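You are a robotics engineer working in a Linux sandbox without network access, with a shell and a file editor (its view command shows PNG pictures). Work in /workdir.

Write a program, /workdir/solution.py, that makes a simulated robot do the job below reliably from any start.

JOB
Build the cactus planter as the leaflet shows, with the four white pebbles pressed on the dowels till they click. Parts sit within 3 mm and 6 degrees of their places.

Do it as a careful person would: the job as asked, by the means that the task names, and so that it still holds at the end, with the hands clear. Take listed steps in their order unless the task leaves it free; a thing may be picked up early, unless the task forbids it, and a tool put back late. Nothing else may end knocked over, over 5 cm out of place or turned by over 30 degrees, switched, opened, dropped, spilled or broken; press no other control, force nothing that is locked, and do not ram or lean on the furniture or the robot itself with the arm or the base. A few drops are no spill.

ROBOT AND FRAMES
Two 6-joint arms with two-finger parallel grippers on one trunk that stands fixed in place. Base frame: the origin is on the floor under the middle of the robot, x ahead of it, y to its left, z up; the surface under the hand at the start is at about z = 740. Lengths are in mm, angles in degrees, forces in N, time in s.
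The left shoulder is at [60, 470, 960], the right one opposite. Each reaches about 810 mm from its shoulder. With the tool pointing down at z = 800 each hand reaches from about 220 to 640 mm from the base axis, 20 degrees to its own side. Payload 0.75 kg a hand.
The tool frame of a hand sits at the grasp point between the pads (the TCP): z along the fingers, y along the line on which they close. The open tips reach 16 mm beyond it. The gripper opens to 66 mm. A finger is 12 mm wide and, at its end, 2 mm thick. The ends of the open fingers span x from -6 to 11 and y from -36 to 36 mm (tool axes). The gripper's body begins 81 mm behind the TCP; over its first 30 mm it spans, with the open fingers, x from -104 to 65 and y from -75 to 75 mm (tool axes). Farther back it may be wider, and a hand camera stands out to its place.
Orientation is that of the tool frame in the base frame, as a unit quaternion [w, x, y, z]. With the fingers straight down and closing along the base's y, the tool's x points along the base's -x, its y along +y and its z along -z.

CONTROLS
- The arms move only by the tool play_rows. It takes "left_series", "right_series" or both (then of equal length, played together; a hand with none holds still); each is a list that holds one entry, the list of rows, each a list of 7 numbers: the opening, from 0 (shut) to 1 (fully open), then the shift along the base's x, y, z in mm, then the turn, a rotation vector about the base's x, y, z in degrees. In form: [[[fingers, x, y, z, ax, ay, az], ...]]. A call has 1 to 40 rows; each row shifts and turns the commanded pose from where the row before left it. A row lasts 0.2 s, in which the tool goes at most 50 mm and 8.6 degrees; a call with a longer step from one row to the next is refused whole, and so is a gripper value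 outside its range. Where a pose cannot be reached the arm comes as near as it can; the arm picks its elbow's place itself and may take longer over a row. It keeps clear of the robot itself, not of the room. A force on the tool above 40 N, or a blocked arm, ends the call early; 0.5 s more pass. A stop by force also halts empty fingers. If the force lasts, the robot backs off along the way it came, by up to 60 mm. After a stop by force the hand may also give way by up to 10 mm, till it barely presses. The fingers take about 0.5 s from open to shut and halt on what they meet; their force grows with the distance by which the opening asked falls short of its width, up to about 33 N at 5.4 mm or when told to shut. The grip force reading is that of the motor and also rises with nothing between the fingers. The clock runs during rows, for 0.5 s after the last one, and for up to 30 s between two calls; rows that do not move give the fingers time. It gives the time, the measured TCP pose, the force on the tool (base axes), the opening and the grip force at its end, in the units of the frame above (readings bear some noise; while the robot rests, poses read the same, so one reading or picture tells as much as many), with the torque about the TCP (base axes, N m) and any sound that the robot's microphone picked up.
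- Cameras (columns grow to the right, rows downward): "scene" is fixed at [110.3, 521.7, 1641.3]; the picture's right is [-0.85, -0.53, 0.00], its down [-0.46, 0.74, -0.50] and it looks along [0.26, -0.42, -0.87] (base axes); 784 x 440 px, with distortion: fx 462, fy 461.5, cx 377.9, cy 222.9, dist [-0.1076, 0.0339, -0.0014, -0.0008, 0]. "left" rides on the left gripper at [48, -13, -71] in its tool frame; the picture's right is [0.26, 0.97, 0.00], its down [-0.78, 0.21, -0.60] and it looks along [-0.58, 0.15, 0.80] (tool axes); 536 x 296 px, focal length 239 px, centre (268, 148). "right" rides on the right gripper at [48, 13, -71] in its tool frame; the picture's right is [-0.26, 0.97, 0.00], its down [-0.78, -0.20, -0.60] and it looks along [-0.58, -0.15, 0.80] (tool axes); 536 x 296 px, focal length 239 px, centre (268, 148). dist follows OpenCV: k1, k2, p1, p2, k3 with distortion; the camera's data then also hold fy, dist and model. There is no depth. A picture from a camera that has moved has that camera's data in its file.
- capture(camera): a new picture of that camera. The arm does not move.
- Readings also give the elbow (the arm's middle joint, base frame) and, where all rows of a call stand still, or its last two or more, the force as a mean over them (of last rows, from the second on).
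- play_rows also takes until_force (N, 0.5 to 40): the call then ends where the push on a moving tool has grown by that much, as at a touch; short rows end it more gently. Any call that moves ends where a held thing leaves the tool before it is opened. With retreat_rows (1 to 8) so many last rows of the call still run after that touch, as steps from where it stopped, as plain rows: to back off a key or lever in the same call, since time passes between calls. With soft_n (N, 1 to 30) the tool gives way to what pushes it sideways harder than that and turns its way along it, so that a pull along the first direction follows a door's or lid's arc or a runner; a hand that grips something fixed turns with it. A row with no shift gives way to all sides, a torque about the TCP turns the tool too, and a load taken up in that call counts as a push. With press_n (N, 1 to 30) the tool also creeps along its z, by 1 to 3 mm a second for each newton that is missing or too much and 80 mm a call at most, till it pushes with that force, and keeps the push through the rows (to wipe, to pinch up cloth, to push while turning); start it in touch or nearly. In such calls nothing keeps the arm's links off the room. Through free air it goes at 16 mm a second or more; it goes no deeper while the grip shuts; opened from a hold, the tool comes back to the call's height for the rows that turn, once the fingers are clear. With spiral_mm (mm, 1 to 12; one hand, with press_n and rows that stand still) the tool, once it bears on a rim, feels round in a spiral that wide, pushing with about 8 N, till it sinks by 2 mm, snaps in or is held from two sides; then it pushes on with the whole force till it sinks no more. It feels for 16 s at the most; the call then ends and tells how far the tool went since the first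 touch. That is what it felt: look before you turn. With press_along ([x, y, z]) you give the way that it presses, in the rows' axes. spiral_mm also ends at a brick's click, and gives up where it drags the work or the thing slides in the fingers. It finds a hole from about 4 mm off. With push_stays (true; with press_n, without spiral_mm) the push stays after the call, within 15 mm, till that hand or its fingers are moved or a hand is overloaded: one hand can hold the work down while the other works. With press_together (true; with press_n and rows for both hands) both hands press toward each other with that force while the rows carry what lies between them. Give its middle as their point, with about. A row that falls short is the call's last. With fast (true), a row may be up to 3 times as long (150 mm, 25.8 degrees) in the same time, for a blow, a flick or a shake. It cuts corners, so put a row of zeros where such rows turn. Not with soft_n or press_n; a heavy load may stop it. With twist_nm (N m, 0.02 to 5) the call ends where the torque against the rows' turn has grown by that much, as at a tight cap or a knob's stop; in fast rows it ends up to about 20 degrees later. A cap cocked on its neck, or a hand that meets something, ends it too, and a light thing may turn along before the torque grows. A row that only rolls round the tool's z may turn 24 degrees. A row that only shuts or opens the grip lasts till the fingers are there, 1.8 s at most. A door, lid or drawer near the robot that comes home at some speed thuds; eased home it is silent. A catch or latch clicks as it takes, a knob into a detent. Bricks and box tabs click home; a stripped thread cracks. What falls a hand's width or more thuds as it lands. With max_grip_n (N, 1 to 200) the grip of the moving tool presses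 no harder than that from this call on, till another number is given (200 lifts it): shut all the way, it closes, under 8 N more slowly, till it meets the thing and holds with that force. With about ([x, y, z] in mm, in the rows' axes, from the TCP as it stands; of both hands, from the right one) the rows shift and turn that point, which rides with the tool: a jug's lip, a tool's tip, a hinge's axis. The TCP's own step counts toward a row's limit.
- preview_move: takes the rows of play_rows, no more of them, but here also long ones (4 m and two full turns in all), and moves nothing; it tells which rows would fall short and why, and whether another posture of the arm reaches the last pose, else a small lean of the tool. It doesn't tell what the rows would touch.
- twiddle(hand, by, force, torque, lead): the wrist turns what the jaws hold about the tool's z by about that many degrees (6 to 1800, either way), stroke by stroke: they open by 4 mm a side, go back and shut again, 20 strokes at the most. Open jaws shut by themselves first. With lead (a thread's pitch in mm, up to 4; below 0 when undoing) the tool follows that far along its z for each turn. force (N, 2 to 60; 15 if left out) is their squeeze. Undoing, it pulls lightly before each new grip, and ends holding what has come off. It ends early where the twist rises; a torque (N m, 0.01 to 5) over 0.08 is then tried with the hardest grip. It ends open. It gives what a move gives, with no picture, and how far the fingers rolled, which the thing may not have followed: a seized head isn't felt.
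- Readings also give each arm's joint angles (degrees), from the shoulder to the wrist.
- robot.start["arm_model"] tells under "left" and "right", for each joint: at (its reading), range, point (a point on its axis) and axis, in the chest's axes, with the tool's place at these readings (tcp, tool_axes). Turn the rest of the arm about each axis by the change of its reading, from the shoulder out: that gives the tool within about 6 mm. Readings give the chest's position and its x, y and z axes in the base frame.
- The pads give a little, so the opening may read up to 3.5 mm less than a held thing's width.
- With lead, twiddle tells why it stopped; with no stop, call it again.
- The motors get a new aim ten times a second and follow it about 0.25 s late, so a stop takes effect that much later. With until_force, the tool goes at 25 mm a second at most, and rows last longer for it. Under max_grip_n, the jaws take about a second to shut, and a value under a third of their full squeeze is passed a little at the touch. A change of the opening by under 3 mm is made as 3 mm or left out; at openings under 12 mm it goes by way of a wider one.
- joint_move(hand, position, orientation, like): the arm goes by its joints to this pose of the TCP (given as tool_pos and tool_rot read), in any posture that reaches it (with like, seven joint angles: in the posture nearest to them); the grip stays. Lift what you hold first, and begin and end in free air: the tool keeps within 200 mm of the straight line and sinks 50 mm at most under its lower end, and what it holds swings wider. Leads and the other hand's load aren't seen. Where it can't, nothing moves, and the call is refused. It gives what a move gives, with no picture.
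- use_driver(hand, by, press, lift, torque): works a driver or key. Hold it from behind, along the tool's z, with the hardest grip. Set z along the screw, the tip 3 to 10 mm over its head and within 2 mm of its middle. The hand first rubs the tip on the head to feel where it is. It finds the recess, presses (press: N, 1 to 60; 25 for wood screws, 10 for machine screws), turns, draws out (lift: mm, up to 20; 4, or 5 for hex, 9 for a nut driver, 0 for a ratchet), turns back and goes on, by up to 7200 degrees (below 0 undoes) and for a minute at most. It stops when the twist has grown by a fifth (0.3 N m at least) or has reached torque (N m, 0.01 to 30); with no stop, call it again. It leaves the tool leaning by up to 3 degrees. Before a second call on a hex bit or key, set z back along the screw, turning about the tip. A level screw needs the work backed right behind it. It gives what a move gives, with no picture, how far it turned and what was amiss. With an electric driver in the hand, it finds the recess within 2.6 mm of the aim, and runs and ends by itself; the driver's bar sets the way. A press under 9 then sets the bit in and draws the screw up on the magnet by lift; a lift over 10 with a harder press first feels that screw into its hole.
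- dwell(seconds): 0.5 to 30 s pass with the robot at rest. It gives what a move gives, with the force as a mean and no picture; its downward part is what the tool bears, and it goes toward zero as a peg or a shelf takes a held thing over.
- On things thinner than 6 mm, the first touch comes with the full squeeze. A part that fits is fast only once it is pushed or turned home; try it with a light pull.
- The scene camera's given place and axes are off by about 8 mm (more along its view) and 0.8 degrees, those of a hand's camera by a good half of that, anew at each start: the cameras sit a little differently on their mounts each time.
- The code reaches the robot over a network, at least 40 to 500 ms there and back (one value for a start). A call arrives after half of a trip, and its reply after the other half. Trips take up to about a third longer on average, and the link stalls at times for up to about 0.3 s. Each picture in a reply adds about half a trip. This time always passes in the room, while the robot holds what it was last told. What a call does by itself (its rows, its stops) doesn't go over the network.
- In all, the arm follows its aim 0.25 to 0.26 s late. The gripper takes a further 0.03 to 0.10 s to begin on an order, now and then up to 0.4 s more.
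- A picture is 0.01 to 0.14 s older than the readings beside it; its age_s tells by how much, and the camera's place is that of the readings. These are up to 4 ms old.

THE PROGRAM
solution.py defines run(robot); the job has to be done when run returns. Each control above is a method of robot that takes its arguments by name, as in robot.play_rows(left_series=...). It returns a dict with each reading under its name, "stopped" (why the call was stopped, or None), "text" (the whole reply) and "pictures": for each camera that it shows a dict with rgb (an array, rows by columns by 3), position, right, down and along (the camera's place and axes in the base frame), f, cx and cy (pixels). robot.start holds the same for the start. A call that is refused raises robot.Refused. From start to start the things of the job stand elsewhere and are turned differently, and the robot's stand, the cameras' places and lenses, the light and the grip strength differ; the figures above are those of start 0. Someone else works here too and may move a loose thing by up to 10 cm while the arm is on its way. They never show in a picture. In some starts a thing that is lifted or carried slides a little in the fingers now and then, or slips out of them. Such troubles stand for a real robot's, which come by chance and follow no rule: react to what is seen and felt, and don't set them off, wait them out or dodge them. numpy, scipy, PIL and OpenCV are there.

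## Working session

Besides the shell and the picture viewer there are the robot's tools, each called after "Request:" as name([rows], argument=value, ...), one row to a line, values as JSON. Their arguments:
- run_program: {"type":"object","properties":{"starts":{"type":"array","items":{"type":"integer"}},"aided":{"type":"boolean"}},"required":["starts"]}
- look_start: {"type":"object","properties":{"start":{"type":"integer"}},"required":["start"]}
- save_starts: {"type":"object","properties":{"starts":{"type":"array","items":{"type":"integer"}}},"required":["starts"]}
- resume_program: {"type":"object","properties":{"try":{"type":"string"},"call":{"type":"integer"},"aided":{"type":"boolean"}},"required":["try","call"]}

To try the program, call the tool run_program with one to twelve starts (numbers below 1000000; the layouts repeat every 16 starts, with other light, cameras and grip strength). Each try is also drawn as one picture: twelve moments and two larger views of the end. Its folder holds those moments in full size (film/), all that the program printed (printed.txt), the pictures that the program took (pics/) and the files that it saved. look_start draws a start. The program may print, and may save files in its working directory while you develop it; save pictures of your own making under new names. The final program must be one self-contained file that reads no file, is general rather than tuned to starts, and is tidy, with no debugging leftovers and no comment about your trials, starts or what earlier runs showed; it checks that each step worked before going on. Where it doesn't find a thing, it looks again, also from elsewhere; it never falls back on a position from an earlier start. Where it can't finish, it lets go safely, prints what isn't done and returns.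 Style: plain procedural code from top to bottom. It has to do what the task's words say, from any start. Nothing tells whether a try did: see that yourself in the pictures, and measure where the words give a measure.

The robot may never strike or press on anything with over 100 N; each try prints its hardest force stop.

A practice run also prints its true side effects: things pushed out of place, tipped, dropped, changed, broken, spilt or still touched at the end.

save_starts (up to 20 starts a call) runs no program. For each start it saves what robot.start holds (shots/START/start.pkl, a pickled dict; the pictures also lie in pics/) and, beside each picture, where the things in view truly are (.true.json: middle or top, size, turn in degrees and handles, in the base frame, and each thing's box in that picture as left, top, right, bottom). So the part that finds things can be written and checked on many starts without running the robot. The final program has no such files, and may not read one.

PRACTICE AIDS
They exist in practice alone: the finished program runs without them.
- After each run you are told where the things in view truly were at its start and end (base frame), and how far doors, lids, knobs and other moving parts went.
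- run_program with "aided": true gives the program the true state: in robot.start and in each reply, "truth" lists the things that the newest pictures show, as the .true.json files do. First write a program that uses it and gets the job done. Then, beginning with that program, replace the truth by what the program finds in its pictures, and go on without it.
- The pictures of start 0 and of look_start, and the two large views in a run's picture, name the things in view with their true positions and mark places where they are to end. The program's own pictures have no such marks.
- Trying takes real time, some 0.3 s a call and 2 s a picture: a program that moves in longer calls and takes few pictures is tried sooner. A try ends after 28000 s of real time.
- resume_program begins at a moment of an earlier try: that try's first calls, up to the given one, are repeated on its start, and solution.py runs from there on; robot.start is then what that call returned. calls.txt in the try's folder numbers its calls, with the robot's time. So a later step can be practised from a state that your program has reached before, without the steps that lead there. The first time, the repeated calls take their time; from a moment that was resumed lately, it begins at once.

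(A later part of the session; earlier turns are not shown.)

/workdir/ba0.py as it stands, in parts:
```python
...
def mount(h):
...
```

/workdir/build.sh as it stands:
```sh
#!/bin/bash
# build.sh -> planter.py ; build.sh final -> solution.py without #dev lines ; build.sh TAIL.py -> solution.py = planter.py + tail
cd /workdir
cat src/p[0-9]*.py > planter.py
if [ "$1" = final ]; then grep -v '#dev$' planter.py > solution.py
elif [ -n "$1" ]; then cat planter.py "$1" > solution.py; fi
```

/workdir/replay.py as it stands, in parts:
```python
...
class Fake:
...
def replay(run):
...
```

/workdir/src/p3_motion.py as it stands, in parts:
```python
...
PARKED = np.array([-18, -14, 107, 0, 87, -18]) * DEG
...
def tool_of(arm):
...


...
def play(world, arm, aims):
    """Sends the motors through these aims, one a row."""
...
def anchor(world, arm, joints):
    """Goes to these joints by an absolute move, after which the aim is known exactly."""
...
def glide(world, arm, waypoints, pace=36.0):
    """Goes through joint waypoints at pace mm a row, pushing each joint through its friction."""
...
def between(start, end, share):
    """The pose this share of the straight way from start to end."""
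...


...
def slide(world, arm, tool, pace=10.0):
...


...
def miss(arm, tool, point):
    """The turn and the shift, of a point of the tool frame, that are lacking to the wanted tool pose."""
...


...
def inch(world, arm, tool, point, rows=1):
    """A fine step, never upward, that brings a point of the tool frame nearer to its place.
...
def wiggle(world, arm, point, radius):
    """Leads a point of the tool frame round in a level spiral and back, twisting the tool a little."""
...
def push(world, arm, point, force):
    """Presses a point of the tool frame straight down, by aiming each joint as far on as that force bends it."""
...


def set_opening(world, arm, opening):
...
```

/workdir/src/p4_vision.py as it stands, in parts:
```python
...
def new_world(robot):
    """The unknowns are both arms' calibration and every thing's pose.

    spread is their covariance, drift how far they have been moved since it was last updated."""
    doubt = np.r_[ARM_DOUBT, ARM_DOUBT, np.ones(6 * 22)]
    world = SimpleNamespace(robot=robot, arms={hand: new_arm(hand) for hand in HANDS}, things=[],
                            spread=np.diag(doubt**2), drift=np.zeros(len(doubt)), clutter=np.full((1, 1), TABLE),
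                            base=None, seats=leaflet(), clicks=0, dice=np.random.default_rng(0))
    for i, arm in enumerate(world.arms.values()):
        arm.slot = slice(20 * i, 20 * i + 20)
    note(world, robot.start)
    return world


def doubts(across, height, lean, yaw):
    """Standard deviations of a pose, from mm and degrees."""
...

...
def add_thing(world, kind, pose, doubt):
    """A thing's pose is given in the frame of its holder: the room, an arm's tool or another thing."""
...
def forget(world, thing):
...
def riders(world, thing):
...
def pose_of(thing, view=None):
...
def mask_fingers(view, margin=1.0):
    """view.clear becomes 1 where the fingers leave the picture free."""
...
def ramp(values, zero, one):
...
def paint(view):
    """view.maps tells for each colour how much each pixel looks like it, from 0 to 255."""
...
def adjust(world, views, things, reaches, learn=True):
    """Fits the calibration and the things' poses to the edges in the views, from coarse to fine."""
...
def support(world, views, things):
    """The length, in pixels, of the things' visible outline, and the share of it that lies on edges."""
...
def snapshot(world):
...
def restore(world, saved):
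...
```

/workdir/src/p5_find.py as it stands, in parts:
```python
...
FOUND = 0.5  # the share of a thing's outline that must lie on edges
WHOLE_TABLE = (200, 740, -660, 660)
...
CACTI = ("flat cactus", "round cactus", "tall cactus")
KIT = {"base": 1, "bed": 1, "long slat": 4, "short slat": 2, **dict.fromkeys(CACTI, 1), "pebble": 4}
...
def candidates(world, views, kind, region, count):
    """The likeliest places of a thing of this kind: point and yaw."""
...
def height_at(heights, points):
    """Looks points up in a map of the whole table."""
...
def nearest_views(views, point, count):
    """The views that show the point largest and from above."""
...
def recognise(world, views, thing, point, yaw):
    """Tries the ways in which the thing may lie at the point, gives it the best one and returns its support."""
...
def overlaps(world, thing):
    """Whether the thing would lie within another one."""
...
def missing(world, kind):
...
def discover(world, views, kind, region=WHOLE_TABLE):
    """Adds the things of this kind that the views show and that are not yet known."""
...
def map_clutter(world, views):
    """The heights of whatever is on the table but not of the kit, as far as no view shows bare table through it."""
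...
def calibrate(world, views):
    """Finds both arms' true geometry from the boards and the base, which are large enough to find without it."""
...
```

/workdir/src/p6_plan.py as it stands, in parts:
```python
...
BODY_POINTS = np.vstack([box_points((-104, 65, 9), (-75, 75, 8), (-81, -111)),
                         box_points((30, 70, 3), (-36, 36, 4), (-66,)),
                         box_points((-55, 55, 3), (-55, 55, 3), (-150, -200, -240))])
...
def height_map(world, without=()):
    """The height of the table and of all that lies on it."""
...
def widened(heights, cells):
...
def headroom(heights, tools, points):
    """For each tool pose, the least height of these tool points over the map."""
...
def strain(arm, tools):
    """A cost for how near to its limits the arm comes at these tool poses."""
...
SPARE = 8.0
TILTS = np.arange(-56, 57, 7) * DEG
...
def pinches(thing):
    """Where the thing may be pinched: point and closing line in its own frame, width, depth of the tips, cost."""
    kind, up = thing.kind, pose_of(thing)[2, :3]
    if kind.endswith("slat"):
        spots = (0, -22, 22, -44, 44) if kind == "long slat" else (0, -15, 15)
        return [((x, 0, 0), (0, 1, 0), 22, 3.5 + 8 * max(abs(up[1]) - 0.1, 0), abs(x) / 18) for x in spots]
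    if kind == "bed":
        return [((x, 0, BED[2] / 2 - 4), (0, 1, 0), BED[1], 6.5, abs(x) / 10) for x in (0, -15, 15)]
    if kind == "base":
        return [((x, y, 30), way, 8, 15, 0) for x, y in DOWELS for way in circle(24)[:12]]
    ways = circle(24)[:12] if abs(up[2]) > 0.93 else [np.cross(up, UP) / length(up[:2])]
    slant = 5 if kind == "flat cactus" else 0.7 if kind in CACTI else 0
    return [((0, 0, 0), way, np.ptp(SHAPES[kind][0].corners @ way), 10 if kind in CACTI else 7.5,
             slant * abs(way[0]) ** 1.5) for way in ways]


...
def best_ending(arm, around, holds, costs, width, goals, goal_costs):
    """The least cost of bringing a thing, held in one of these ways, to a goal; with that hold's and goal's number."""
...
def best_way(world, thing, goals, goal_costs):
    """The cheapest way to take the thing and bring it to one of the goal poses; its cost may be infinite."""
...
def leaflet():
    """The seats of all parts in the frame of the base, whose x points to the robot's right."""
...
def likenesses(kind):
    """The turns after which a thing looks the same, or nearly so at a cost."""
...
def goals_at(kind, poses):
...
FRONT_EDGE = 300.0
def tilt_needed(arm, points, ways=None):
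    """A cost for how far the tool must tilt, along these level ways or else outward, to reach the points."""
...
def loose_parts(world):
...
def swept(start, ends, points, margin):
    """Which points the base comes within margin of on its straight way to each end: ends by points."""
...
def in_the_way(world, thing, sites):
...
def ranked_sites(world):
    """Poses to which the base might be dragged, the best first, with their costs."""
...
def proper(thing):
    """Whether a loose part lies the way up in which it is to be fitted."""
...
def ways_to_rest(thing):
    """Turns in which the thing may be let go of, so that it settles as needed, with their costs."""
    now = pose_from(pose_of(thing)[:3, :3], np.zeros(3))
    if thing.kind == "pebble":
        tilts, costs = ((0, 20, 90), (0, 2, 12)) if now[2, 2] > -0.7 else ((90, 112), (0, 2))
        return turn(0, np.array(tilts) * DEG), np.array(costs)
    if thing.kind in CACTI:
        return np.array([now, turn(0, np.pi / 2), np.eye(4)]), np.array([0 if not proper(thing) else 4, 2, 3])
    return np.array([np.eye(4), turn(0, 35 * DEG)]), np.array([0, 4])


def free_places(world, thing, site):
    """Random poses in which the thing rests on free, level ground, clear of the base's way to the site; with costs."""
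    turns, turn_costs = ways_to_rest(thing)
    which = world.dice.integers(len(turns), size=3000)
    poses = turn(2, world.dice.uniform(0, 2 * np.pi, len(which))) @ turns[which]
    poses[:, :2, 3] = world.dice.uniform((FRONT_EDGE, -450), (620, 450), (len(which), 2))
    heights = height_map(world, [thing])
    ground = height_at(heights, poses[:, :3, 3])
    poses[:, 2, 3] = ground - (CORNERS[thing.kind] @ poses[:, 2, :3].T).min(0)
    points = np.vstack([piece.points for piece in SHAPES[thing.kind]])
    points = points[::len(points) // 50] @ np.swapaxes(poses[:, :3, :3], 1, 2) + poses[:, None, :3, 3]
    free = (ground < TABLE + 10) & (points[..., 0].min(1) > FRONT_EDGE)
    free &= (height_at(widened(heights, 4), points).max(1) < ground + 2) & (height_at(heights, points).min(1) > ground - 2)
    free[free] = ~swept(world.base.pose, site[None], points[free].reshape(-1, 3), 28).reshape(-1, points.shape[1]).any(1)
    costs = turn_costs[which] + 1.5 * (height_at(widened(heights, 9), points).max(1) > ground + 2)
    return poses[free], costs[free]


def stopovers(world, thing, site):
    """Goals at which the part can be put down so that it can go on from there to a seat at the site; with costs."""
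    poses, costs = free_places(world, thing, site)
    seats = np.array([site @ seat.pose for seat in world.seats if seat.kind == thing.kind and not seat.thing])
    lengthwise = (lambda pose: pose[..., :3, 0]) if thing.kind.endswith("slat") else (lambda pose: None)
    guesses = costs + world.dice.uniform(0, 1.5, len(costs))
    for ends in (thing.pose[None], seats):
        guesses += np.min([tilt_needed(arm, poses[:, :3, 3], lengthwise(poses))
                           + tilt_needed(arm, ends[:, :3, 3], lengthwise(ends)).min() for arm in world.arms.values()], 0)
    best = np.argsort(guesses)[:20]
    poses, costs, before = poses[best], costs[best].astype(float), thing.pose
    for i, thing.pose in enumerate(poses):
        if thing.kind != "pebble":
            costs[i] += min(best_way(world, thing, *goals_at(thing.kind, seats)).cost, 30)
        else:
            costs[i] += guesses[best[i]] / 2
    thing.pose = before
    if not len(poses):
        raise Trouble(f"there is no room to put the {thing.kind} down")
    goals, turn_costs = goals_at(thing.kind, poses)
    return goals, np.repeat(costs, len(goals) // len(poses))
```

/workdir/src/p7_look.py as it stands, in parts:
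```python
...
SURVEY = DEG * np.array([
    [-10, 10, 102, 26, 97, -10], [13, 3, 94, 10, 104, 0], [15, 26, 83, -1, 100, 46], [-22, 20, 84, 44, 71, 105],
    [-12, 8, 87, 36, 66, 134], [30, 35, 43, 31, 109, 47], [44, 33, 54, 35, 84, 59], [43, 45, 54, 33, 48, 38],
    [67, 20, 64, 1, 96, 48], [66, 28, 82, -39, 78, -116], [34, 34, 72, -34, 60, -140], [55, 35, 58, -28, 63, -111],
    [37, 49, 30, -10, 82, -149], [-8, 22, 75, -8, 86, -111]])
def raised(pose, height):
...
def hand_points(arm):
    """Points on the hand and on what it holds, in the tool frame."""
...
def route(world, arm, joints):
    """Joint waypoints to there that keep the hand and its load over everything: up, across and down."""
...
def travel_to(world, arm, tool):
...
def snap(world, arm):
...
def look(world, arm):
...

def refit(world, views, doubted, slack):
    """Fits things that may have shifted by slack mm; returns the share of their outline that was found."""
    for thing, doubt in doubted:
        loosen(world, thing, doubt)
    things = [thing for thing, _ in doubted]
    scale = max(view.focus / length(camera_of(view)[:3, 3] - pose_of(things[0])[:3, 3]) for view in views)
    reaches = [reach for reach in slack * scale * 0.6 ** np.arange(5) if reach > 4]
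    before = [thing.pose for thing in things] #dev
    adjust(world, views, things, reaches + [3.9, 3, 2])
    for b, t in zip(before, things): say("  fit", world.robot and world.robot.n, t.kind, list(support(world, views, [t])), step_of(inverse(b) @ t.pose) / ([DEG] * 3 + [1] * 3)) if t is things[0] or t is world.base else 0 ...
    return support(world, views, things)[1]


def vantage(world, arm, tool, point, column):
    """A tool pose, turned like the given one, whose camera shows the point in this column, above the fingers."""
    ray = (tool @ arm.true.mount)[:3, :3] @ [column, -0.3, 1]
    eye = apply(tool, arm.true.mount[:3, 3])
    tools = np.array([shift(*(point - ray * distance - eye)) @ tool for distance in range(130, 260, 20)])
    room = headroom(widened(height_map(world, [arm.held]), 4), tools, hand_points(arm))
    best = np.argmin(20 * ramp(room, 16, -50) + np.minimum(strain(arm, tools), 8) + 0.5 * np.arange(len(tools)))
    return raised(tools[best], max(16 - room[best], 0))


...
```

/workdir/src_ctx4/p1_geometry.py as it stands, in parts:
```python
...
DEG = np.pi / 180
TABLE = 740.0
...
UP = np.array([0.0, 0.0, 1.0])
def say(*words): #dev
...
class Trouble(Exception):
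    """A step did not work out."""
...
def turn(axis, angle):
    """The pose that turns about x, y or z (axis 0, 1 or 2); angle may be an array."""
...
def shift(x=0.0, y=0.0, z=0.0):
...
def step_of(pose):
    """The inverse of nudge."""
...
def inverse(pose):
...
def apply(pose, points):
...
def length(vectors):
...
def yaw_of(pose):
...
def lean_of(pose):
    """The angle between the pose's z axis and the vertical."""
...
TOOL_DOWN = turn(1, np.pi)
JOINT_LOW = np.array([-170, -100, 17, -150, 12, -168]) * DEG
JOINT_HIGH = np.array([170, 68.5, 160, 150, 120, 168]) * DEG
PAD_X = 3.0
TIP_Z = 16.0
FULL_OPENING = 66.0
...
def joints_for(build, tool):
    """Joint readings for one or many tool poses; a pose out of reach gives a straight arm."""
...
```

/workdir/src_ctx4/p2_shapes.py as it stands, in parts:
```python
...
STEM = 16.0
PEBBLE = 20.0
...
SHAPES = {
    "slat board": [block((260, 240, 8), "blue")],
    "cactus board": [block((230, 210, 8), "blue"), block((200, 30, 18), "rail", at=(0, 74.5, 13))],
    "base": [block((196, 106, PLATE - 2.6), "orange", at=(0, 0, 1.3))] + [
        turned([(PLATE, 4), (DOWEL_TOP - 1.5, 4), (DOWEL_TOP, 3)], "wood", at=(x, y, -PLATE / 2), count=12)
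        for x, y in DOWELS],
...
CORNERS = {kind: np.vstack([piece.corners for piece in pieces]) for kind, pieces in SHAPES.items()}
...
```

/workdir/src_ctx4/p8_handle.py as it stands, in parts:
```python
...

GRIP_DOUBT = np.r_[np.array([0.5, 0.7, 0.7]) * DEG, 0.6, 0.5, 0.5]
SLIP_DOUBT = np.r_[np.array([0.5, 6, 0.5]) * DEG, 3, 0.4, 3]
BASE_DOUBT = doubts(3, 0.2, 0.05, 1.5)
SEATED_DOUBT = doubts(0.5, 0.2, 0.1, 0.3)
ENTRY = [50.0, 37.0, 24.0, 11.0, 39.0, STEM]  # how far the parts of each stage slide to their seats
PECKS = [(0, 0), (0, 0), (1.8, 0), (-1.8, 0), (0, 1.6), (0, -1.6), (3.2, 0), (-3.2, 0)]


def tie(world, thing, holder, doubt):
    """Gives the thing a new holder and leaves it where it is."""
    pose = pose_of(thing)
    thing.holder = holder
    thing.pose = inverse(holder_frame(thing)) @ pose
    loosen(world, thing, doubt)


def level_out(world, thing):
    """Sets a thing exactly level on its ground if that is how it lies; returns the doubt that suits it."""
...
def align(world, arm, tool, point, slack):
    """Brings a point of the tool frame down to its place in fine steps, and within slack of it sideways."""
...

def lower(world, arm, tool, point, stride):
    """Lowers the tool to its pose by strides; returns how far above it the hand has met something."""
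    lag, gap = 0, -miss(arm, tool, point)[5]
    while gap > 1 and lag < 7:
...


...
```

```bash
cd /workdir && cat > ed.py <<'E'
def sub(path, a, b, n=1):
    s=open('/workdir/src/'+path).read(); assert s.count(a)>=1, (path, a); open('/workdir/src/'+path,'w').write(s.replace(a,b) if n==0 else s.replace(a,b,n))
def cut(path, a, b, new):
    s=open('/workdir/src/'+path).read(); i=s.index(a); j=s.index(b,i) if b else len(s); open('/workdir/src/'+path,'w').write(s[:i]+new+s[j:])
P1,P2,P3,P4,P5,P6,P7,P8,P9='p1_geometry.py p2_shapes.py p3_motion.py p4_vision.py p5_find.py p6_plan.py p7_look.py p8_handle.py p9_job.py'.split()
E
python - <<'E'
from ed import *
sub(P4,"base=None, seats=leaflet(), clicks=0,","base=None, seats=leaflet(), clicks=0, surveys=0,")
cut(P7,'def vantage(',None,'''def vantage(world, arm, turns, point, column=0.0, turn_costs=0.0):
    """The best tool pose, turned in one of these ways, whose camera shows the point in this column above the fingers.

    Its cost is returned too."""
    turns = turns.reshape(-1, 1, 4, 4)
    rays = (turns @ arm.true.mount)[..., :3, :3] @ [column, -0.3, 1]
    distances = np.arange(130, 260, 20)
    tools = np.repeat(turns, len(distances), 1)
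    tools[..., :3, 3] = point - rays * distances[:, None] - turns[..., :3, :3] @ arm.true.mount[:3, 3]
    costs = (np.reshape(turn_costs, (-1, 1)) + (distances - 130) / 40).ravel()
    tools = tools.reshape(-1, 4, 4)
    room = headroom(widened(height_map(world, [arm.held]), 4), tools, hand_points(arm))
    tools[:, 2, 3] += np.maximum(16 - room, 0)
    costs = costs + 20 * ramp(room, 16, -50) + np.minimum(strain(arm, tools), 12)
    return tools[costs.argmin()], costs.min()


def look_around(world, point):
    """Close views of the point from three sides, by the arm that is better placed for them."""
    tilts = np.array([[a, b] for a in (-30, -15, 0, 15, 30) for b in (-25, 0, 25)]) * DEG
    turns = turn(1, tilts[:, 0]) @ turn(0, tilts[:, 1]) @ TOOL_DOWN
    plans = []
    for arm in world.arms.values():
        out = point - arm.true.shoulder[:3, 3]
        stops = [vantage(world, arm, turn(2, np.arctan2(out[1], out[0]) + spin * DEG) @ turns, point, 0,
                         4 * (tilts**2).sum(1)) for spin in (-80, 0, 80)]
        plans.append((sum(cost for _, cost in stops) + 2 * (length(arm.joints - PARKED) < 10 * DEG), arm, stops))
    _, arm, stops = min(plans, key=lambda plan: plan[0])
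    arm.order = FULL_OPENING
    views = []
    for tool, _ in sorted(stops, key=lambda stop: joints_for(arm.true, stop[0])[5] * np.sign(-arm.joints[5])):
        travel_to(world, arm, tool)
        views.append(look(world, arm))
    return views


def around(point, reach):
    return point[0] - reach, point[0] + reach, point[1] - reach, point[1] + reach


def find_base(world, views, region):
    """Finds the base anew, with all that is on it; its ends keep their names."""
    base, before = world.base, world.base.pose
    for point, yaw in candidates(world, views, "base", region, 3):
        if recognise(world, views, base, point, yaw + np.pi * (np.cos(yaw - yaw_of(before)) < 0)) > FOUND:
            adjust(world, views, [base] + riders(world, base), [3, 2])
            return
    base.pose = before
    raise Trouble("the base is not to be seen")


def study(world, thing):
    """Looks from nearby how a loose part lies, or where it has gone; returns the part as it is now known."""
    for _ in range(2):
        point = thing.pose[:3, 3]
        views = look_around(world, point)
        if recognise(world, views, thing, point, yaw_of(thing.pose)) > FOUND and not overlaps(world, thing):
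            if length(thing.pose[:2, 3] - point[:2]) < 20:
                return thing
            continue
        forget(world, thing)
        lacking = missing(world, thing.kind)
        discover(world, views, thing.kind, around(point, 130))
        if missing(world, thing.kind) == lacking:
            break
        thing = world.things[-1]
    raise Trouble(f"the {thing.kind} is not where it was")


def survey(world):
    """Looks the whole table over, from other places each time, and brings what is known of it up to date."""
    views = []
    for arm in world.arms.values():
        for joints in SURVEY:
            glide(world, arm, [joints + world.dice.uniform(-6, 6, 6) * [1, 0, 0, 1, 0, 2] * DEG * (world.surveys > 0)])
            views.append(snap(world, arm))
        glide(world, arm, [PARKED])
    world.surveys += 1
    if world.base is None:
        calibrate(world, views)
    else:
        for view in views:
            mask_fingers(view)
            paint(view)
        if refit(world, nearest_views(views, world.base.pose[:3, 3], 10), assembly(world), 8) < 0.55:
            find_base(world, views, WHOLE_TABLE)
        for thing in loose_parts(world):
            forget(world, thing)
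    doubted = [seat for seat in world.seats if seat.thing and not is_there(world, views, seat.thing)]
    for seat in doubted:
        forget(world, seat.thing)
    for kind in KIT:
        if kind == "pebble":
            map_clutter(world, views)
        discover(world, views, kind)
    for seat in doubted:
        if missing(world, seat.kind):
            seat.thing = add_thing(world, seat.kind, seat.thing.pose, SEATED_DOUBT)
            seat.thing.holder = world.base
        else:
            seat.thing = None
    if loose_parts(world):
        adjust(world, views, loose_parts(world), [3, 2])
    say("survey", world.robot.n, "doubted", str([seat.kind for seat in doubted]), "missing", str([kind for kind in KIT if missing(world, kind)])) #dev


def is_there(world, views, thing):
    seen, share = support(world, nearest_views(views, pose_of(thing)[:3, 3], 8), [thing])
    say("  there", thing.kind, seen, share) #dev
    return seen < 150 or share > 0.4
''')
cut(P7,'def refit(','def vantage(',open('src/p7_look.py').read().split('def refit(')[1].split('def vantage(')[0].join(['''BASE_DOUBT = doubts(3, 0.2, 0.05, 1.5)
SEATED_DOUBT = doubts(0.5, 0.2, 0.1, 0.3)


def assembly(world):
    """The base and all parts on it, each with its doubt."""
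    return [(world.base, BASE_DOUBT)] + [(thing, SEATED_DOUBT) for thing in riders(world, world.base)]


def refit(''','']))

cut(P8,'GRIP_DOUBT = ','def tie(','''GRIP_DOUBT = np.r_[np.array([0.5, 0.7, 0.7]) * DEG, 0.6, 0.5, 0.5]
SLIP_DOUBT = np.r_[np.array([0.5, 6, 0.5]) * DEG, 3, 0.4, 3]
ENTRY = [50.0, 37.0, 24.0, 11.0, 39.0, STEM]  # how far above their seats the parts of each stage begin to enter
CLICK = 3.0  # how far a pebble is pressed to click
TIP = np.array([PAD_X, 0.0, 15.5])


''')
cut(P8,'def lower(',None,'''def lower(world, arm, tool, point, stride, wiggles=()):
    """Lowers the tool to its pose by strides, wiggling where it catches; returns how far above it the hand has stuck."""
    lag, gap, wiggles = 0, -miss(arm, tool, point)[5], list(wiggles)
    while gap > 1:
        step = min(max(gap, 2.5), stride) * (lag < stride + 1)
        if step:
            inch(world, arm, raised(tool, gap - step), point, int(step / 3) + 1)
        elif wiggles and gap > 2.5:
            say("  wiggle", gap, miss(arm, tool, point)[3:]) #dev
            wiggle(world, arm, point, wiggles.pop(0))
        else:
            break
        before, gap = gap, -miss(arm, tool, point)[5]
        lag = max(lag + step - 1.5 * max(before - gap, 0), 0)
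        say("  lower", miss(arm, tool, point)[:3] / DEG, miss(arm, tool, point)[3:], "lag", lag) #dev
    return gap


def rise(world, arm, height):
    slide(world, arm, raised(tool_of(arm), height), 9)


def let_go(world, arm):
    arm.held = None
    set_opening(world, arm, arm.opening + 2 * SPARE + 2)
    rise(world, arm, 45)


def take(world, thing, goals):
    """Looks at the thing and grips it in the way that suits one of the goal poses best."""
    way = best_way(world, thing, *goals)
    for _ in range(3):
        if not np.isfinite(way.cost):
            break
        arm, planned = way.arm, way.tool
        arm.order = min(way.width + 2 * SPARE, FULL_OPENING)
        point = apply(thing.pose, way.point) if thing is not world.base else thing.pose[:3, 3]
        travel_to(world, arm, vantage(world, arm, way.tool, point)[0])
        say("take", thing.kind, arm.hand, "cost", way.cost) #dev
        if refit(world, [look(world, arm)], [(thing, level_out(world, thing))], 6) < 0.4:
            raise Trouble(f"the {thing.kind} is not where it was")
        way = best_way(world, thing, *goals)
        if np.isfinite(way.cost) and way.arm is arm and length(step_of(inverse(planned) @ way.tool)[:3]) < 20 * DEG:
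            break
    if not np.isfinite(way.cost):
        raise Trouble(f"the {thing.kind} is out of reach")
    arm = way.arm
    top = apply(thing.pose, CORNERS[thing.kind])[:, 2].max()
    travel_to(world, arm, raised(way.tool, top - way.tool[2, 3] + TIP_Z + 15))
    before = apply(thing.pose, way.point)
    refit(world, [look(world, arm)], [(thing, level_out(world, thing) * [1, 1, 0.4, 0.3, 0.3, 1])], 2)
    tool = shift(*(apply(thing.pose, way.point) - before)) @ way.tool
    slide(world, arm, raised(tool, 6), 7)
    align(world, arm, tool, [PAD_X, 0, 8], 2.5)
    set_opening(world, arm, 0)
    say(" grip", arm.opening, "of", way.width, "tilt", np.arcsin(-tool[2, 0]) / DEG, "joints", arm.joints / DEG) #dev
    if not -5 < arm.opening - way.width < 3:
        let_go(world, arm)
        raise Trouble(f"the {thing.kind} was not gripped")
    arm.held = thing
    if thing is world.base:
        return way
    view = look(world, arm)
    tie(world, thing, arm, GRIP_DOUBT)
    point = apply(thing.pose, way.point)
    gripped = inverse(way.hold)
    pitch = step_of(thing.pose @ way.hold)[1]
    thing.pose = shift(point[0], 0, point[2]) @ turn(1, pitch) @ shift(*-apply(gripped, way.point)) @ gripped
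    refit(world, [view], [(thing, GRIP_DOUBT)], 2)
    world.robot.report(world, "gripped", thing) #dev
    rise(world, arm, 35)
    check_hold(world, arm, look(world, arm))
    return way


def check_hold(world, arm, view):
    """Follows the held thing if the picture shows that it has slid in the fingers."""
    thing, saved = arm.held, snapshot(world)
    seen, before = support(world, [view], [thing])
    share = refit(world, [view], [(thing, SLIP_DOUBT)], 5)
    say("  hold", seen, before, share, "SLID" * bool(seen * (share - before) >= 30)) #dev
    if seen * (share - before) < 30:
        restore(world, saved)
    return share


def put_down(world, arm, goal):
    """Lays the held part down at the goal and looks how it has settled."""
    thing = arm.held
    travel_to(world, arm, raised(goal @ inverse(thing.pose), 30))
    check_hold(world, arm, look(world, arm))
    tool = goal @ inverse(thing.pose)
    slide(world, arm, raised(tool, 10), 7)
    lower(world, arm, tool, TIP, 4)
    tie(world, thing, None, BASE_DOUBT)
    let_go(world, arm)
    study(world, thing)


def set_aside(world, arm):
    """Puts the held part down wherever that is easiest."""
    thing = arm.held
    poses, costs = free_places(world, thing, world.base.pose)
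    costs = costs + length(poses[:, :3, 3] - pose_of(thing)[:3, 3]) / 100
    best = np.argsort(costs)[:150]
    goals = goals_at(thing.kind, poses[best])[0]
    cost, _, number = best_ending(arm, height_map(world, [thing]), inverse(thing.pose)[None], np.zeros(1), arm.opening,
                                  goals, np.repeat(costs[best], len(goals) // len(best)))
    put_down(world, arm, goals[number])


def move_part(world, thing, site):
    """Moves a loose part to where, and to lie as, it can be fitted once the base is at the site."""
    say("move part", thing.kind) #dev
    way = take(world, thing, stopovers(world, thing, site))
    put_down(world, way.arm, way.goal)


# ---------------------------------------------------------------- fitting the parts

def sight_seat(world, arm, seat, tool):
    """Looks at the seat from two sides with the hand turned as it will be there."""
    reach = max(abs(CORNERS[seat.kind][:, 0]).max() - 20, 0)
    ends = apply(world.base.pose @ seat.pose, [[side * reach, 0, ENTRY[seat.stage] - 20] for side in (-1, 1)])
    pairs = [[vantage(world, arm, tool, end, column, columns[0] == columns[1]) for end, column in zip(ends, columns)]
             for columns in ((-0.5, 0.5), (0.5, -0.5), (0.5, 0.5), (-0.5, -0.5))]
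    views = []
    for pose, _ in min(pairs, key=lambda pair: pair[0][1] + pair[1][1]):
        travel_to(world, arm, pose)
        views.append(look(world, arm))
    check_hold(world, arm, views[-1])
    if refit(world, views, assembly(world), 5) < 0.4:
        raise Trouble("the planter is not where it was")


def fit_in(world, arm, seat, goal):
    """Slides the held part into its seat and lets go; if it will not go in, it stays in the hand."""
    thing, base, entry = arm.held, world.base, ENTRY[seat.stage]
    turns = likenesses(thing.kind)[0]
    target = seat.pose @ turns[length((base.pose @ seat.pose @ turns - goal).reshape(-1, 16)).argmin()]
    foot = apply(inverse(target) @ seat.pose, [0, 0, CORNERS[thing.kind][:, 2].min()])
    rest = CLICK if thing.kind == "pebble" else -1

    def tool(height):
        return raised(base.pose @ target, height) @ inverse(thing.pose)

    for attempt in range(2 if thing.kind == "pebble" else 4):
        ends = np.array([tool(entry), tool(0)])
        if not np.isfinite(strain(arm, ends)).all() or headroom(height_map(world, [thing]), ends, BODY_POINTS).min() < 0:
            say(" no way with this hold") #dev
            return
        sight_seat(world, arm, seat, tool(entry))
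        travel_to(world, arm, tool(entry + 28))
        slide(world, arm, tool(entry + 12), 6)
        check_hold(world, arm, look(world, arm))
        point = apply(thing.pose, foot)
        align(world, arm, tool(entry + 5), point, 0.8)
        world.robot.report(world, "aligned", thing) #dev
        gap = lower(world, arm, tool(entry - 7), point, 3, (2.5, 4))
        say(" entry gap", gap, "joints", arm.joints / DEG) #dev
        if gap < 3.5:
            gap = lower(world, arm, tool(rest), point, 9 if entry > 20 else 4, (2.5, 4))
            check_hold(world, arm, look(world, arm))
            off = step_of(inverse(tool(rest)) @ tool_of(arm))
            say(" seat gap", gap, off[:3] / DEG, off[3:]) #dev
            if -miss(arm, tool(rest), apply(thing.pose, foot))[5] < 4:
                let_go(world, arm)
                thing.holder, thing.pose, seat.thing = base, target, thing
                seat.loose = thing.kind == "pebble"
                refit(world, [look(world, arm)], assembly(world)[::-1], 3)
                world.robot.report(world, "SEATED", thing) #dev
                return
        world.robot.report(world, "FAILED", thing) #dev
        rise(world, arm, tool(entry + 25)[2, 3] - tool_of(arm)[2, 3])
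        check_hold(world, arm, look(world, arm))


def press_home(world, seat):
    """Presses a pebble down with the shut fingertips until it clicks."""
    top = apply(world.base.pose @ seat.pose, [0, 0, PEBBLE / 2 + CLICK])
    holds = turn(1, TILTS) @ TOOL_DOWN @ shift(*-TIP)
    goals = shift(*top + 6 * UP) @ turn(2, np.arange(24) * 15 * DEG)
    plans = []
    for arm in world.arms.values():
        detours = 0.3 * length(joints_for(arm.true, goals @ TOOL_DOWN) - arm.joints)
        plans.append((*best_ending(arm, height_map(world), holds, (TILTS / (20 * DEG)) ** 2, 0, goals, detours), arm))
    cost, i, j, arm = min(plans, key=lambda plan: plan[0])
    arm.order = 0
    travel_to(world, arm, vantage(world, arm, goals[j] @ holds[i], top)[0])
    refit(world, [look(world, arm)], assembly(world), 5)
    tool = shift(*apply(world.base.pose @ seat.pose, [0, 0, PEBBLE / 2 + CLICK]) - top - 6 * UP) @ goals[j] @ holds[i]
    travel_to(world, arm, raised(tool, 18))
    align(world, arm, raised(tool, 6), TIP, 1.5)
    lower(world, arm, raised(tool, -8), TIP, 3)
    clicks, start = world.clicks, arm.aim
    say(" touch", miss(arm, tool, TIP)[3:], "tilt", TILTS[i] / DEG) #dev
    for _ in range(5):
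        if world.clicks > clicks:
            break
        push(world, arm, TIP, 7)
        say(" push", miss(arm, tool, TIP)[3:], world.robot.last[arm.hand + "_ft_force"]) #dev
    play(world, arm, np.linspace(arm.aim, start, 4)[1:])
    rise(world, arm, 35)
    world.robot.report(world, "PRESSED", seat.thing) #dev
    if world.clicks == clicks:
        raise Trouble("a pebble did not click")
    seat.loose = False
''')
open('src/p9_job.py','w').write('''

# ---------------------------------------------------------------- the job

def drag(world, way):
    """Slides the base over the table by the dowel in the hand, and looks where it has got to."""
    arm, base = way.arm, world.base
    hold = inverse(base.pose) @ tool_of(arm)
    tools = np.array([raised(between(base.pose, way.goal, share), -1.5) @ hold for share in np.linspace(0, 1, 13)[1:]])
    glide(world, arm, np.clip(joints_for(arm.true, tools), JOINT_LOW, JOINT_HIGH), 8)
    base.pose = way.goal
    let_go(world, arm)
    find_base(world, look_around(world, base.pose[:3, 3]), around(base.pose[:3, 3], 150))
    say("dragged", step_of(inverse(way.goal) @ base.pose) / ([DEG] * 3 + [1] * 3)) #dev


def bring_base(world):
    """Drags the base to where the arms reach all of its seats, after clearing its way."""
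    for _ in range(8):
        sites, costs = ranked_sites(world)
        sites = sites[costs < costs[-1] - 1][:12]
        site = next((site for site in sites if np.isfinite(best_way(world, world.base, site[None], np.zeros(1)).cost)), None)
        if site is None:
            return
        blocking = [thing for thing in loose_parts(world) if in_the_way(world, thing, site[None])[0]]
        say("site", site[:2, 3], yaw_of(site) / DEG, costs[0], "stay", costs[-1], str([thing.kind for thing in blocking])) #dev
        if blocking:
            move_part(world, study(world, blocking[0]), site)
        else:
            drag(world, take(world, world.base, (site[None], np.zeros(1))))


def fill(world, seats):
    """Takes the handiest loose part one step on toward one of these seats."""
    options = []
    for thing in loose_parts(world):
        own = [seat for seat in seats if seat.kind == thing.kind]
        if own:
            goals = goals_at(thing.kind, [world.base.pose @ seat.pose for seat in own])
            options.append((min(best_way(world, thing, *goals).cost, 30), thing, goals, own))
    if not options:
        raise Trouble(f"a {seats[0].kind} is not to be seen")
    _, thing, goals, own = min(options, key=lambda option: option[0])
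    if thing.kind in (*CACTI, "pebble"):
        thing = study(world, thing)
    if best_way(world, thing, *goals).cost > 20 or thing.kind == "pebble" and not proper(thing):
        move_part(world, thing, world.base.pose)
        return
    way = take(world, thing, goals)
    fit_in(world, way.arm, min(own, key=lambda seat: length((world.base.pose @ seat.pose - way.goal)[:3, 3])), way.goal)
    if way.arm.held:
        set_aside(world, way.arm)


def park(world):
    """Empties both hands and takes them out of the way."""
    for arm in world.arms.values():
        if arm.held and (arm.held is world.base or arm.opening < 3):
            if arm.held is not world.base:
                forget(world, arm.held)
            let_go(world, arm)
        if arm.held:
            rise(world, arm, 30)
            set_aside(world, arm)
    for arm in sorted(world.arms.values(), key=lambda arm: -length(arm.joints - PARKED)):
        glide(world, arm, route(world, arm, PARKED))
        set_opening(world, arm, FULL_OPENING)


def undone(world):
    return [seat for seat in world.seats if seat.thing is None or seat.loose]


def build(world):
    """Goes on with the leaflet's steps in their order."""
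    for _ in range(45):
        world.robot.keep(world) #dev
        seats = undone(world)
        if not seats:
            return
        seats = [seat for seat in seats if seat.stage == seats[0].stage]
        if any(seat.thing for seat in seats):
            press_home(world, next(seat for seat in seats if seat.thing))
        else:
            fill(world, seats)


def run(robot):
    world = new_world(robot)
    for arm in world.arms.values():
        anchor(world, arm, arm.joints - np.array([0, 5, 0, 0, 0, 0]) * DEG)
    for _ in range(12):
        try:
            park(world)
            survey(world)
            if not undone(world):
                print("The planter is built.")
                return
            if not riders(world, world.base):
                bring_base(world)
            build(world)
        except (Trouble, robot.Refused) as trouble:
            print(f"Looking again, since {trouble}.")
    park(world)
    print("Not done:", ", ".join(seat.kind for seat in undone(world)))
''')
E
cat > tail_dev.py <<'E'


def run(robot):
    import sys, pickle, os, time, traceback; sys.path.insert(0, '/workdir'); import devlog, json
    np.set_printoptions(precision=2, suppress=True, linewidth=200)
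    robot = devlog.Log(robot, globals())
    opts = json.load(open('opts.json' if os.path.exists('opts.json') else '/workdir/v/opts.json')); json.dump(opts, open('opts.json', 'w'))
    if robot.start['time'] > 5:
        world = pickle.load(open(f'/workdir/runs/{opts["run"]}/state_{opts["call"]}.pkl', 'rb')); world.robot = robot; robot.n = opts['call']; fresh = False
    else:
        world = new_world(robot); fresh = True
        for arm in world.arms.values():
            anchor(world, arm, arm.joints - np.array([0, 5, 0, 0, 0, 0]) * DEG)
    globals().update(opts.get('set', {}))
    if 'stages' in opts: world.seats = [s for s in world.seats if s.stage in opts['stages']]
    troubles = 0
    try:
        while troubles <= opts.get('troubles', 3):
            try:
                if fresh:
                    park(world); survey(world); robot.keep(world)
                    if not undone(world): print('built'); break
                fresh = True
                if not riders(world, world.base): bring_base(world)
                build(world)
                if not undone(world) and not opts.get('final', True): break
            except (Trouble, robot.Refused) as trouble:
                troubles += 1; say('TROUBLE', robot.n, str(trouble)); print('trouble', robot.n, str(trouble)[:90])
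    except Exception:
        say(traceback.format_exc()); print(traceback.format_exc()[-400:])
    print('undone', len(undone(world)), 'cpu %.0f' % time.process_time())
E
cat > devlog.py <<'E'
import pickle, time, numpy as np
KIND={'planter base':'base','gravel bed':'bed','pebble finial':'pebble','round pebble cactus':'round cactus','tall pebble cactus':'tall cactus','flat pebble cactus':'flat cactus'}
class Log:
    """dev wrapper: records every call and reply"""
    def __init__(s, robot, G=None):
        s.robot=robot; s.start=robot.start; s.Refused=robot.Refused; s.G=G
        s.f=open('log.pkl','wb'); s.n=0; s.t0=time.time(); s.time=0; s.put('start',{},robot.start)
    def put(s,name,kw,r):
        r=dict(r); r['pictures']={c:dict(p) for c,p in r.get('pictures',{}).items()}; s.last=r; s.time=r.get('time',s.time)
        pickle.dump((name,kw,r,time.time()-s.t0),s.f); s.f.flush()
    def keep(s,world):
        world.robot=None; pickle.dump(world,open(f'state_{s.n}.pkl','wb')); world.robot=s; s.G['say']('=== state',s.n,'t',s.time)
    def report(s,world,word,thing):
        G=s.G; T=s.last.get('truth',[]); P=G['pose_of'](thing); C=G['CORNERS'][thing.kind]; c=G['apply'](P,(C.min(0)+C.max(0))/2)
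        own=[t for t in T if KIND.get(t['name'],t['name'])==thing.kind]; base=[t for t in T if t['name']=='planter base']
        if base: s.base=base[0]
        if not own or 'base' not in s.__dict__: return G['say'](' >',word,s.n,thing.kind)
        B=G['flat_pose'](*s.base['centre'][:2],748.5,s.base['yaw']*np.pi/180); W=world.base.pose
        if B[:2,0]@W[:2,0]<0: B=B@G['turn'](2,np.pi)
        mine=G['apply'](np.linalg.inv(W),c); t=min(own,key=lambda t:np.linalg.norm(G['apply'](np.linalg.inv(B),t['centre'])-mine)); true=G['apply'](np.linalg.inv(B),t['centre'])
        G['say'](' >',word,s.n,thing.kind,'true-mine',(true-mine).round(1),'z',t['centre'][2],'tilt',t['tilt'],'/%.0f'%(G['lean_of'](P)*57.3),'dyaw %.0f'%((t['yaw']-(G['yaw_of'](P)+G['yaw_of'](B)-G['yaw_of'](W))*57.3+90)%180-90),'' if base else '(old base)')
    def __getattr__(s,name):
        def call(**kw):
            s.n+=1
            r=getattr(s.robot,name)(**kw); s.put(name,kw,r); return r
        return call
def load(path):
    out=[]
    with open(path,'rb') as f:
        while True:
            try: out.append(pickle.load(f))
            except (EOFError,pickle.UnpicklingError): return out
E
cat replay.py; df -h /workdir | tail -1; du -sh runs
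```

```text
"""python replay.py RUN: re-runs a logged try offline with its own solution.py and stores the state at every refit in RUN/fits.pkl"""
import os,sys,pickle,copy,importlib.util,tempfile
os.environ['OPENBLAS_NUM_THREADS']='1'
import devlog
class Fake:
    class Refused(Exception): pass
    def __init__(s,L): s.L=L; s.start=L[0][2]; s.n=0; s.i=0
    def __getattr__(s,name):
        def call(**kw):
            s.n+=1; s.i+=1
            if s.i>=len(s.L): raise EOFError
            assert s.L[s.i][0]==name,(s.i,name,s.L[s.i][0]); return s.L[s.i][2]
        return call
def replay(run):
    path='/workdir/runs/'+run; L=devlog.load(path+'/log.pkl'); fake=Fake(L)
    spec=importlib.util.spec_from_file_location('old',path+'/solution.py'); m=importlib.util.module_from_spec(spec); spec.loader.exec_module(m)
    out=[]; real=m.refit
    def refit(world,views,*a,**k):
        robot,world.robot=world.robot,None
        out.append((robot.n,pickle.dumps((world,views,a,k)))); world.robot=robot
        return real(world,views,*a,**k)
    m.refit=refit; devlog.Log=lambda r:r; os.chdir(tempfile.mkdtemp())
    if os.path.exists(path+'/resume.txt'): os.environ['RESUME']=path+'/resume.txt'
    try: m.run(fake)
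    except Exception as e: print('ended by',repr(e))
    pickle.dump(dict(out),open(path+'/fits.pkl','wb')); print([n for n,_ in out])
if __name__=='__main__': replay(sys.argv[1])
/dev/vda        252G  3.6G   78G   5% /
2.2G	runs
```

```bash
cd /workdir && python - <<'E'
s=open('replay.py').read()
s=s.replace("m.refit=refit; devlog.Log=lambda r:r; os.chdir(tempfile.mkdtemp())","m.refit=refit; devlog.Log.keep=lambda *a:0; devlog.Log.put=lambda s,n,k,r:setattr(s,'last',r); os.chdir(tempfile.mkdtemp()); print(os.getcwd())")
s=s.replace("if os.path.exists(path+'/resume.txt'): os.environ['RESUME']=path+'/resume.txt'","os.system(f'cp {path}/opts.json .')")
s=s.replace("out.append((robot.n,pickle.dumps((world,views,a,k))))","out.append((robot.n,pickle.dumps((world,views,a,k)))) if lo<=robot.n<=hi else 0").replace("def replay(run):","def replay(run,lo=0,hi=1e9):").replace("replay(sys.argv[1])","replay(sys.argv[1],*map(int,sys.argv[2:]))")
s=s.replace("if s.i>=len(s.L): raise EOFError","if s.i>=len(s.L) or s.n>s.hi: raise EOFError").replace("fake=Fake(L)","fake=Fake(L); fake.hi=hi")
open('replay.py','w').write(s)
E
echo '{"stages":[3],"final":false,"troubles":1}' > v/opts.json; ./build.sh tail_dev.py; python - <<'E'
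from t import *
for s in (33,35,36,40,42,43,32,37):
    w=saved(s); w.base.pose=w.base.pose@turn(2,np.pi)
    for a in w.arms.values(): a.joints=PARKED.copy()
    t0=time.process_time(); sites,costs=ranked_sites(w); site=sites[0]; way=best_way(w,w.base,site[None],np.zeros(1)); t1=time.process_time()
    B=[t for t in loose_parts(w) if in_the_way(w,t,site[None])[0] or not proper(t)]
    print(s,'drag cost %.1f'%way.cost,'%.1fs'%(t1-t0))
    for t in B:
        t0=time.process_time(); G=stopovers(w,t,site); way=best_way(w,t,*G)
        print('   ',t.kind,'%.0f'%(lean_of(t.pose)/DEG),'cost %.1f'%way.cost,np.sort(np.unique(G[1]))[:3],way.goal[:3,3] if np.isfinite(way.cost) else '',lean_of(way.goal)/DEG if np.isfinite(way.cost) else '','%.1fs'%(time.process_time()-t0))
E
```

```text
33 drag cost 0.2 0.3s
    long slat 1 cost 0.4 [0.18 0.18 0.69] [ 442.26 -386.2   754.5 ] 0.0 2.1s
    tall cactus 0 cost 3.5 [3.25 3.25 3.26] [ 450.51 -392.32  791.5 ] 0.0 2.1s
35 drag cost 0.2 0.4s
    pebble 95 cost inf [0.26 0.34 0.35]   0.2s
36 drag cost 0.2 0.4s
    pebble 90 cost inf [0.   0.03 0.04]   0.3s
40 drag cost 0.6 0.4s
    short slat 1 cost 0.6 [0.25 0.3  1.62] [394.38 448.02 746.5 ] 0.0 2.0s
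    pebble 0 cost 0.3 [0.01 0.03 0.06] [ 538.38 -438.96  750.  ] 0.0 0.3s
    pebble 93 cost inf [0.44 0.44 0.45]   0.2s
42 drag cost 0.2 0.3s
    short slat 0 cost 0.3 [0.13 0.21 0.24] [446.6  443.94 746.5 ] 0.0 2.0s
    pebble 93 cost inf [0.06 0.1  0.1 ]   0.2s
    pebble 0 cost 0.6 [0.15 0.15 0.16] [ 466.98 -438.89  750.  ] 0.0 0.2s
    pebble 0 cost 0.2 [0.01 0.02 0.07] [ 329.44 -198.29  750.  ] 0.0 0.3s
    pebble 91 cost inf [1.33 1.34 1.34]   0.2s
43 drag cost 0.2 0.3s
    short slat 0 cost 1.2 [0.19 0.21 0.22] [ 606.29 -429.02  746.5 ] 0.0 2.0s
    pebble 180 cost inf [0.01 0.02 0.05]   1.0s
32 drag cost 0.4 0.4s
    tall cactus 98 cost 2.2 [1.21 1.22 1.23] [540.35 401.6  751.02] 98.4186259557155 2.0s
    pebble 96 cost inf [0.02 0.02 0.03]   0.2s
37 drag cost 0.5 0.4s
    long slat 3 cost 2.8 [1.71 2.27 2.42] [611.7  415.14 746.5 ] 0.0 1.2s
    round cactus 120 cost 9.1 [6.79 9.12 9.18] [ 318.24 -445.7   755.34] 120.1790042482446 2.0s
    tall cactus 0 cost 3.5 [3.06 3.16 3.22] [ 530.33 -443.52  783.5 ] 0.0 2.6s
    pebble 93 cost inf [0.05 0.09 0.1 ]   0.2s
```

```bash
cd /workdir && python - <<'E'
from ed import *
cut(P6,'def free_places(',None,'''def free_places(world, thing, site):
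    """Random poses in which the thing rests on free, level ground, clear of the base's way to the site.

    With them come the costs of their places and those of their turns."""
    turns, turn_costs = ways_to_rest(thing)
    which = world.dice.integers(len(turns), size=3000)
    poses = turn(2, world.dice.uniform(0, 2 * np.pi, len(which))) @ turns[which]
    poses[:, :2, 3] = world.dice.uniform((FRONT_EDGE, -450), (620, 450), (len(which), 2))
    heights = height_map(world, [thing])
    ground = height_at(heights, poses[:, :3, 3])
    poses[:, 2, 3] = ground - (CORNERS[thing.kind] @ poses[:, 2, :3].T).min(0)
    points = np.vstack([piece.points for piece in SHAPES[thing.kind]])
    points = points[::len(points) // 50] @ np.swapaxes(poses[:, :3, :3], 1, 2) + poses[:, None, :3, 3]
    free = (ground < TABLE + 10) & (points[..., 0].min(1) > FRONT_EDGE)
    free &= (height_at(widened(heights, 4), points).max(1) < ground + 2) & (height_at(heights, points).min(1) > ground - 2)
    free[free] = ~swept(world.base.pose, site[None], points[free].reshape(-1, 3), 28).reshape(-1, points.shape[1]).any(1)
    if not free.any():
        raise Trouble(f"there is no room to put the {thing.kind} down")
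    costs = 1.5 * (height_at(widened(heights, 9), points).max(1) > ground + 2)
    costs += length(poses[:, :3, 3] - pose_of(thing)[:3, 3]) / 300
    return poses[free], costs[free], turn_costs[which][free]


def stopovers(world, thing, site):
    """Goals at which the part can be put down so that it can go on from there to a seat at the site; with costs."""
    poses, costs, turn_costs = free_places(world, thing, site)
    seats = np.array([site @ seat.pose for seat in world.seats if seat.kind == thing.kind and not seat.thing])
    lengthwise = (lambda pose: pose[..., :3, 0]) if thing.kind.endswith("slat") else (lambda pose: None)
    legs = [np.min([tilt_needed(arm, poses[:, :3, 3], lengthwise(poses))
                    + tilt_needed(arm, ends[:, :3, 3], lengthwise(ends)).min() for arm in world.arms.values()], 0)
            for ends in (thing.pose[None], seats)]
    best = np.argsort(costs + sum(legs) + world.dice.uniform(0, 1, len(costs)))[:60 if thing.kind == "pebble" else 24]
    poses, costs, onward, before = poses[best], (costs + turn_costs)[best], legs[1][best], thing.pose
    if thing.kind != "pebble":
        for i, thing.pose in enumerate(poses):
            onward[i] = min(best_way(world, thing, *goals_at(thing.kind, seats)).cost, 30)
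    thing.pose = before
    goals = goals_at(thing.kind, poses)[0]
    return goals, np.repeat(costs + onward, len(goals) // len(poses))
''')
sub(P8,'''    poses, costs = free_places(world, thing, world.base.pose)
    costs = costs + length(poses[:, :3, 3] - pose_of(thing)[:3, 3]) / 100
    best = np.argsort(costs)[:150]
''','''    poses, costs, turn_costs = free_places(world, thing, world.base.pose)
    best = np.argsort(costs)[:200]
''')
sub(P8,"np.repeat(costs[best], len","np.repeat((costs + turn_costs)[best], len")
sub(P6,"np.array([0 if not proper(thing) else 4, 2, 3])","np.array([4 * proper(thing), 2, 3])")
E
./build.sh tail_dev.py; cat > t7.py <<'E'
from t import *
for s in (33,35,36,40,42,43,32,37):
    w=saved(s); w.base.pose=w.base.pose@turn(2,np.pi)
    for a in w.arms.values(): a.joints=PARKED.copy()
    t0=time.process_time(); sites,costs=ranked_sites(w); site=sites[0]; way=best_way(w,w.base,site[None],np.zeros(1)); t1=time.process_time()
    B=[t for t in loose_parts(w) if in_the_way(w,t,site[None])[0] or not proper(t)]
    print(s,'drag cost %.1f'%way.cost,'%.1fs'%(t1-t0))
    for t in B:
        if 'slat' in t.kind or t.kind=='pebble' and proper(t): continue
        t0=time.process_time(); G=stopovers(w,t,site); way=best_way(w,t,*G)
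        print('   ',t.kind,t.pose[:3,3],'%.0f'%(lean_of(t.pose)/DEG),'cost %.1f'%way.cost,np.sort(np.unique(G[1]))[:3],*([way.goal[:3,3],'%.0f'%(lean_of(way.goal)/DEG),np.arcsin(-way.tool[2,0])/DEG//1,np.arcsin(-(way.goal@way.hold)[2,0])/DEG//1] if np.isfinite(way.cost) else []),'%.1fs'%(time.process_time()-t0))
E
python t7.py
```

```text
33 drag cost 0.2 0.3s
    tall cactus [416.94 -71.69 783.64] 0 cost 4.3 [4.02 4.1  4.12] [ 476.46 -269.94  791.46] 0 21.0 20.0 2.7s
35 drag cost 0.2 0.3s
    pebble [376.98 128.52 750.14] 95 cost 12.4 [0.68 0.7  0.71] [318.48 142.87 751.8 ] 90 0.0 4.0 0.2s
36 drag cost 0.2 0.3s
    pebble [ 339.83 -332.93  750.81] 90 cost 6.6 [0.08 0.1  0.14] [ 383.37 -370.22  752.34] 20 -28.0 41.0 0.4s
40 drag cost 0.6 0.3s
    pebble [ 620.6  -178.69  750.32] 93 cost 5.8 [0.64 0.72 0.73] [ 378.51 -210.71  760.35] 20 -28.0 44.0 0.3s
42 drag cost 0.2 0.4s
    pebble [ 532.43 -144.6   751.11] 93 cost 12.8 [0.35 0.38 0.46] [ 416.28 -177.68  759.83] 90 7.0 9.0 0.2s
    pebble [625.53 -68.03 750.51] 91 cost inf [0.72 0.76 0.79] 0.1s
43 drag cost 0.2 0.3s
    pebble [ 294.25 -402.8   749.82] 180 cost 4.1 [0.18 0.19 0.23] [ 393.31 -314.81  760.85] 112 -21.0 47.0 0.9s
32 drag cost 0.4 0.3s
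    tall cactus [314.03 -12.78 751.23] 98 cost 2.8 [1.8  3.38 3.4 ] [317.46  17.41 751.02] 98 21.0 20.0 2.8s
    pebble [ 543.94 -372.24  750.95] 96 cost 13.2 [0.04 0.05 0.09] [ 576.36 -362.48  751.8 ] 90 -7.0 -14.0 0.2s
37 drag cost 0.5 0.4s
    round cactus [ 391.17 -191.27  762.81] 120 cost 6.3 [3.16 3.32 3.37] [ 379.89 -358.3   762.34] 90 7.0 -24.0 2.4s
    tall cactus [353.6  -69.76 783.17] 0 cost 4.2 [3.9  4.15 4.16] [ 315.17 -248.14  783.5 ] 0 21.0 20.0 2.9s
    pebble [430.25 -46.   749.65] 93 cost 13.6 [0.6  0.61 0.69] [ 312.26 -157.88  751.8 ] 90 0.0 -3.0 0.2s
```

```bash
cd /workdir && python - <<'E'
from ed import *
sub(P6,"    costs += length(poses[:, :3, 3] - pose_of(thing)[:3, 3]) / 300\n","    costs += length(poses[:, :3, 3] - pose_of(thing)[:3, 3]) / 300\n    costs += 2 * (1 + poses[:, 0, 2]) * (abs(poses[:, 2, 2]) < 0.6)  # it is best stood up if its foot points away\n")
sub(P6,"else [np.cross(up, UP) / length(up[:2])]\n","else [np.cross(up, UP) / length(up[:2])] + [UP] * (kind == \"pebble\")\n")
E
./build.sh tail_dev.py; python t7.py | grep -v drag
```

```text
    tall cactus [416.94 -71.69 783.64] 0 cost 4.2 [3.94 4.02 4.12] [ 432.15 -290.47  791.48] 0 21.0 20.0 3.5s
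    pebble [376.98 128.52 750.14] 95 cost 12.4 [0.68 0.7  0.71] [318.48 142.87 751.8 ] 90 0.0 4.0 0.5s
    pebble [ 339.83 -332.93  750.81] 90 cost 6.6 [0.08 0.1  0.13] [ 383.37 -370.22  752.34] 20 -28.0 41.0 1.1s
    pebble [ 620.6  -178.69  750.32] 93 cost 5.8 [0.64 0.72 0.73] [ 378.51 -210.71  760.35] 20 -28.0 44.0 0.4s
    pebble [ 532.43 -144.6   751.11] 93 cost 12.9 [0.35 0.38 0.42] [ 404.06 -195.8   759.84] 90 -7.0 -10.0 0.3s
    pebble [625.53 -68.03 750.51] 91 cost inf [0.72 0.76 0.79] 0.2s
    pebble [ 294.25 -402.8   749.82] 180 cost 5.3 [0.32 0.44 0.45] [ 448.86 -442.97  760.88] 112 28.0 -41.0 1.0s
    tall cactus [314.03 -12.78 751.23] 98 cost inf [3.38 3.4  3.41] 4.0s
    pebble [ 543.94 -372.24  750.95] 96 cost 12.5 [0.04 0.05 0.09] [ 560.37 -277.63  751.8 ] 90 0.0 -17.0 0.4s
    round cactus [ 391.17 -191.27  762.81] 120 cost 6.8 [3.32 3.37 3.39] [ 379.89 -358.3   762.34] 90 7.0 -24.0 3.3s
    tall cactus [353.6  -69.76 783.17] 0 cost 4.2 [3.9  4.15 4.16] [ 315.17 -248.14  783.5 ] 0 21.0 20.0 3.8s
    pebble [430.25 -46.   749.65] 93 cost 14.2 [0.6  0.61 0.66] [ 619.29 -313.8   751.8 ] 90 0.0 28.0 0.8s
```

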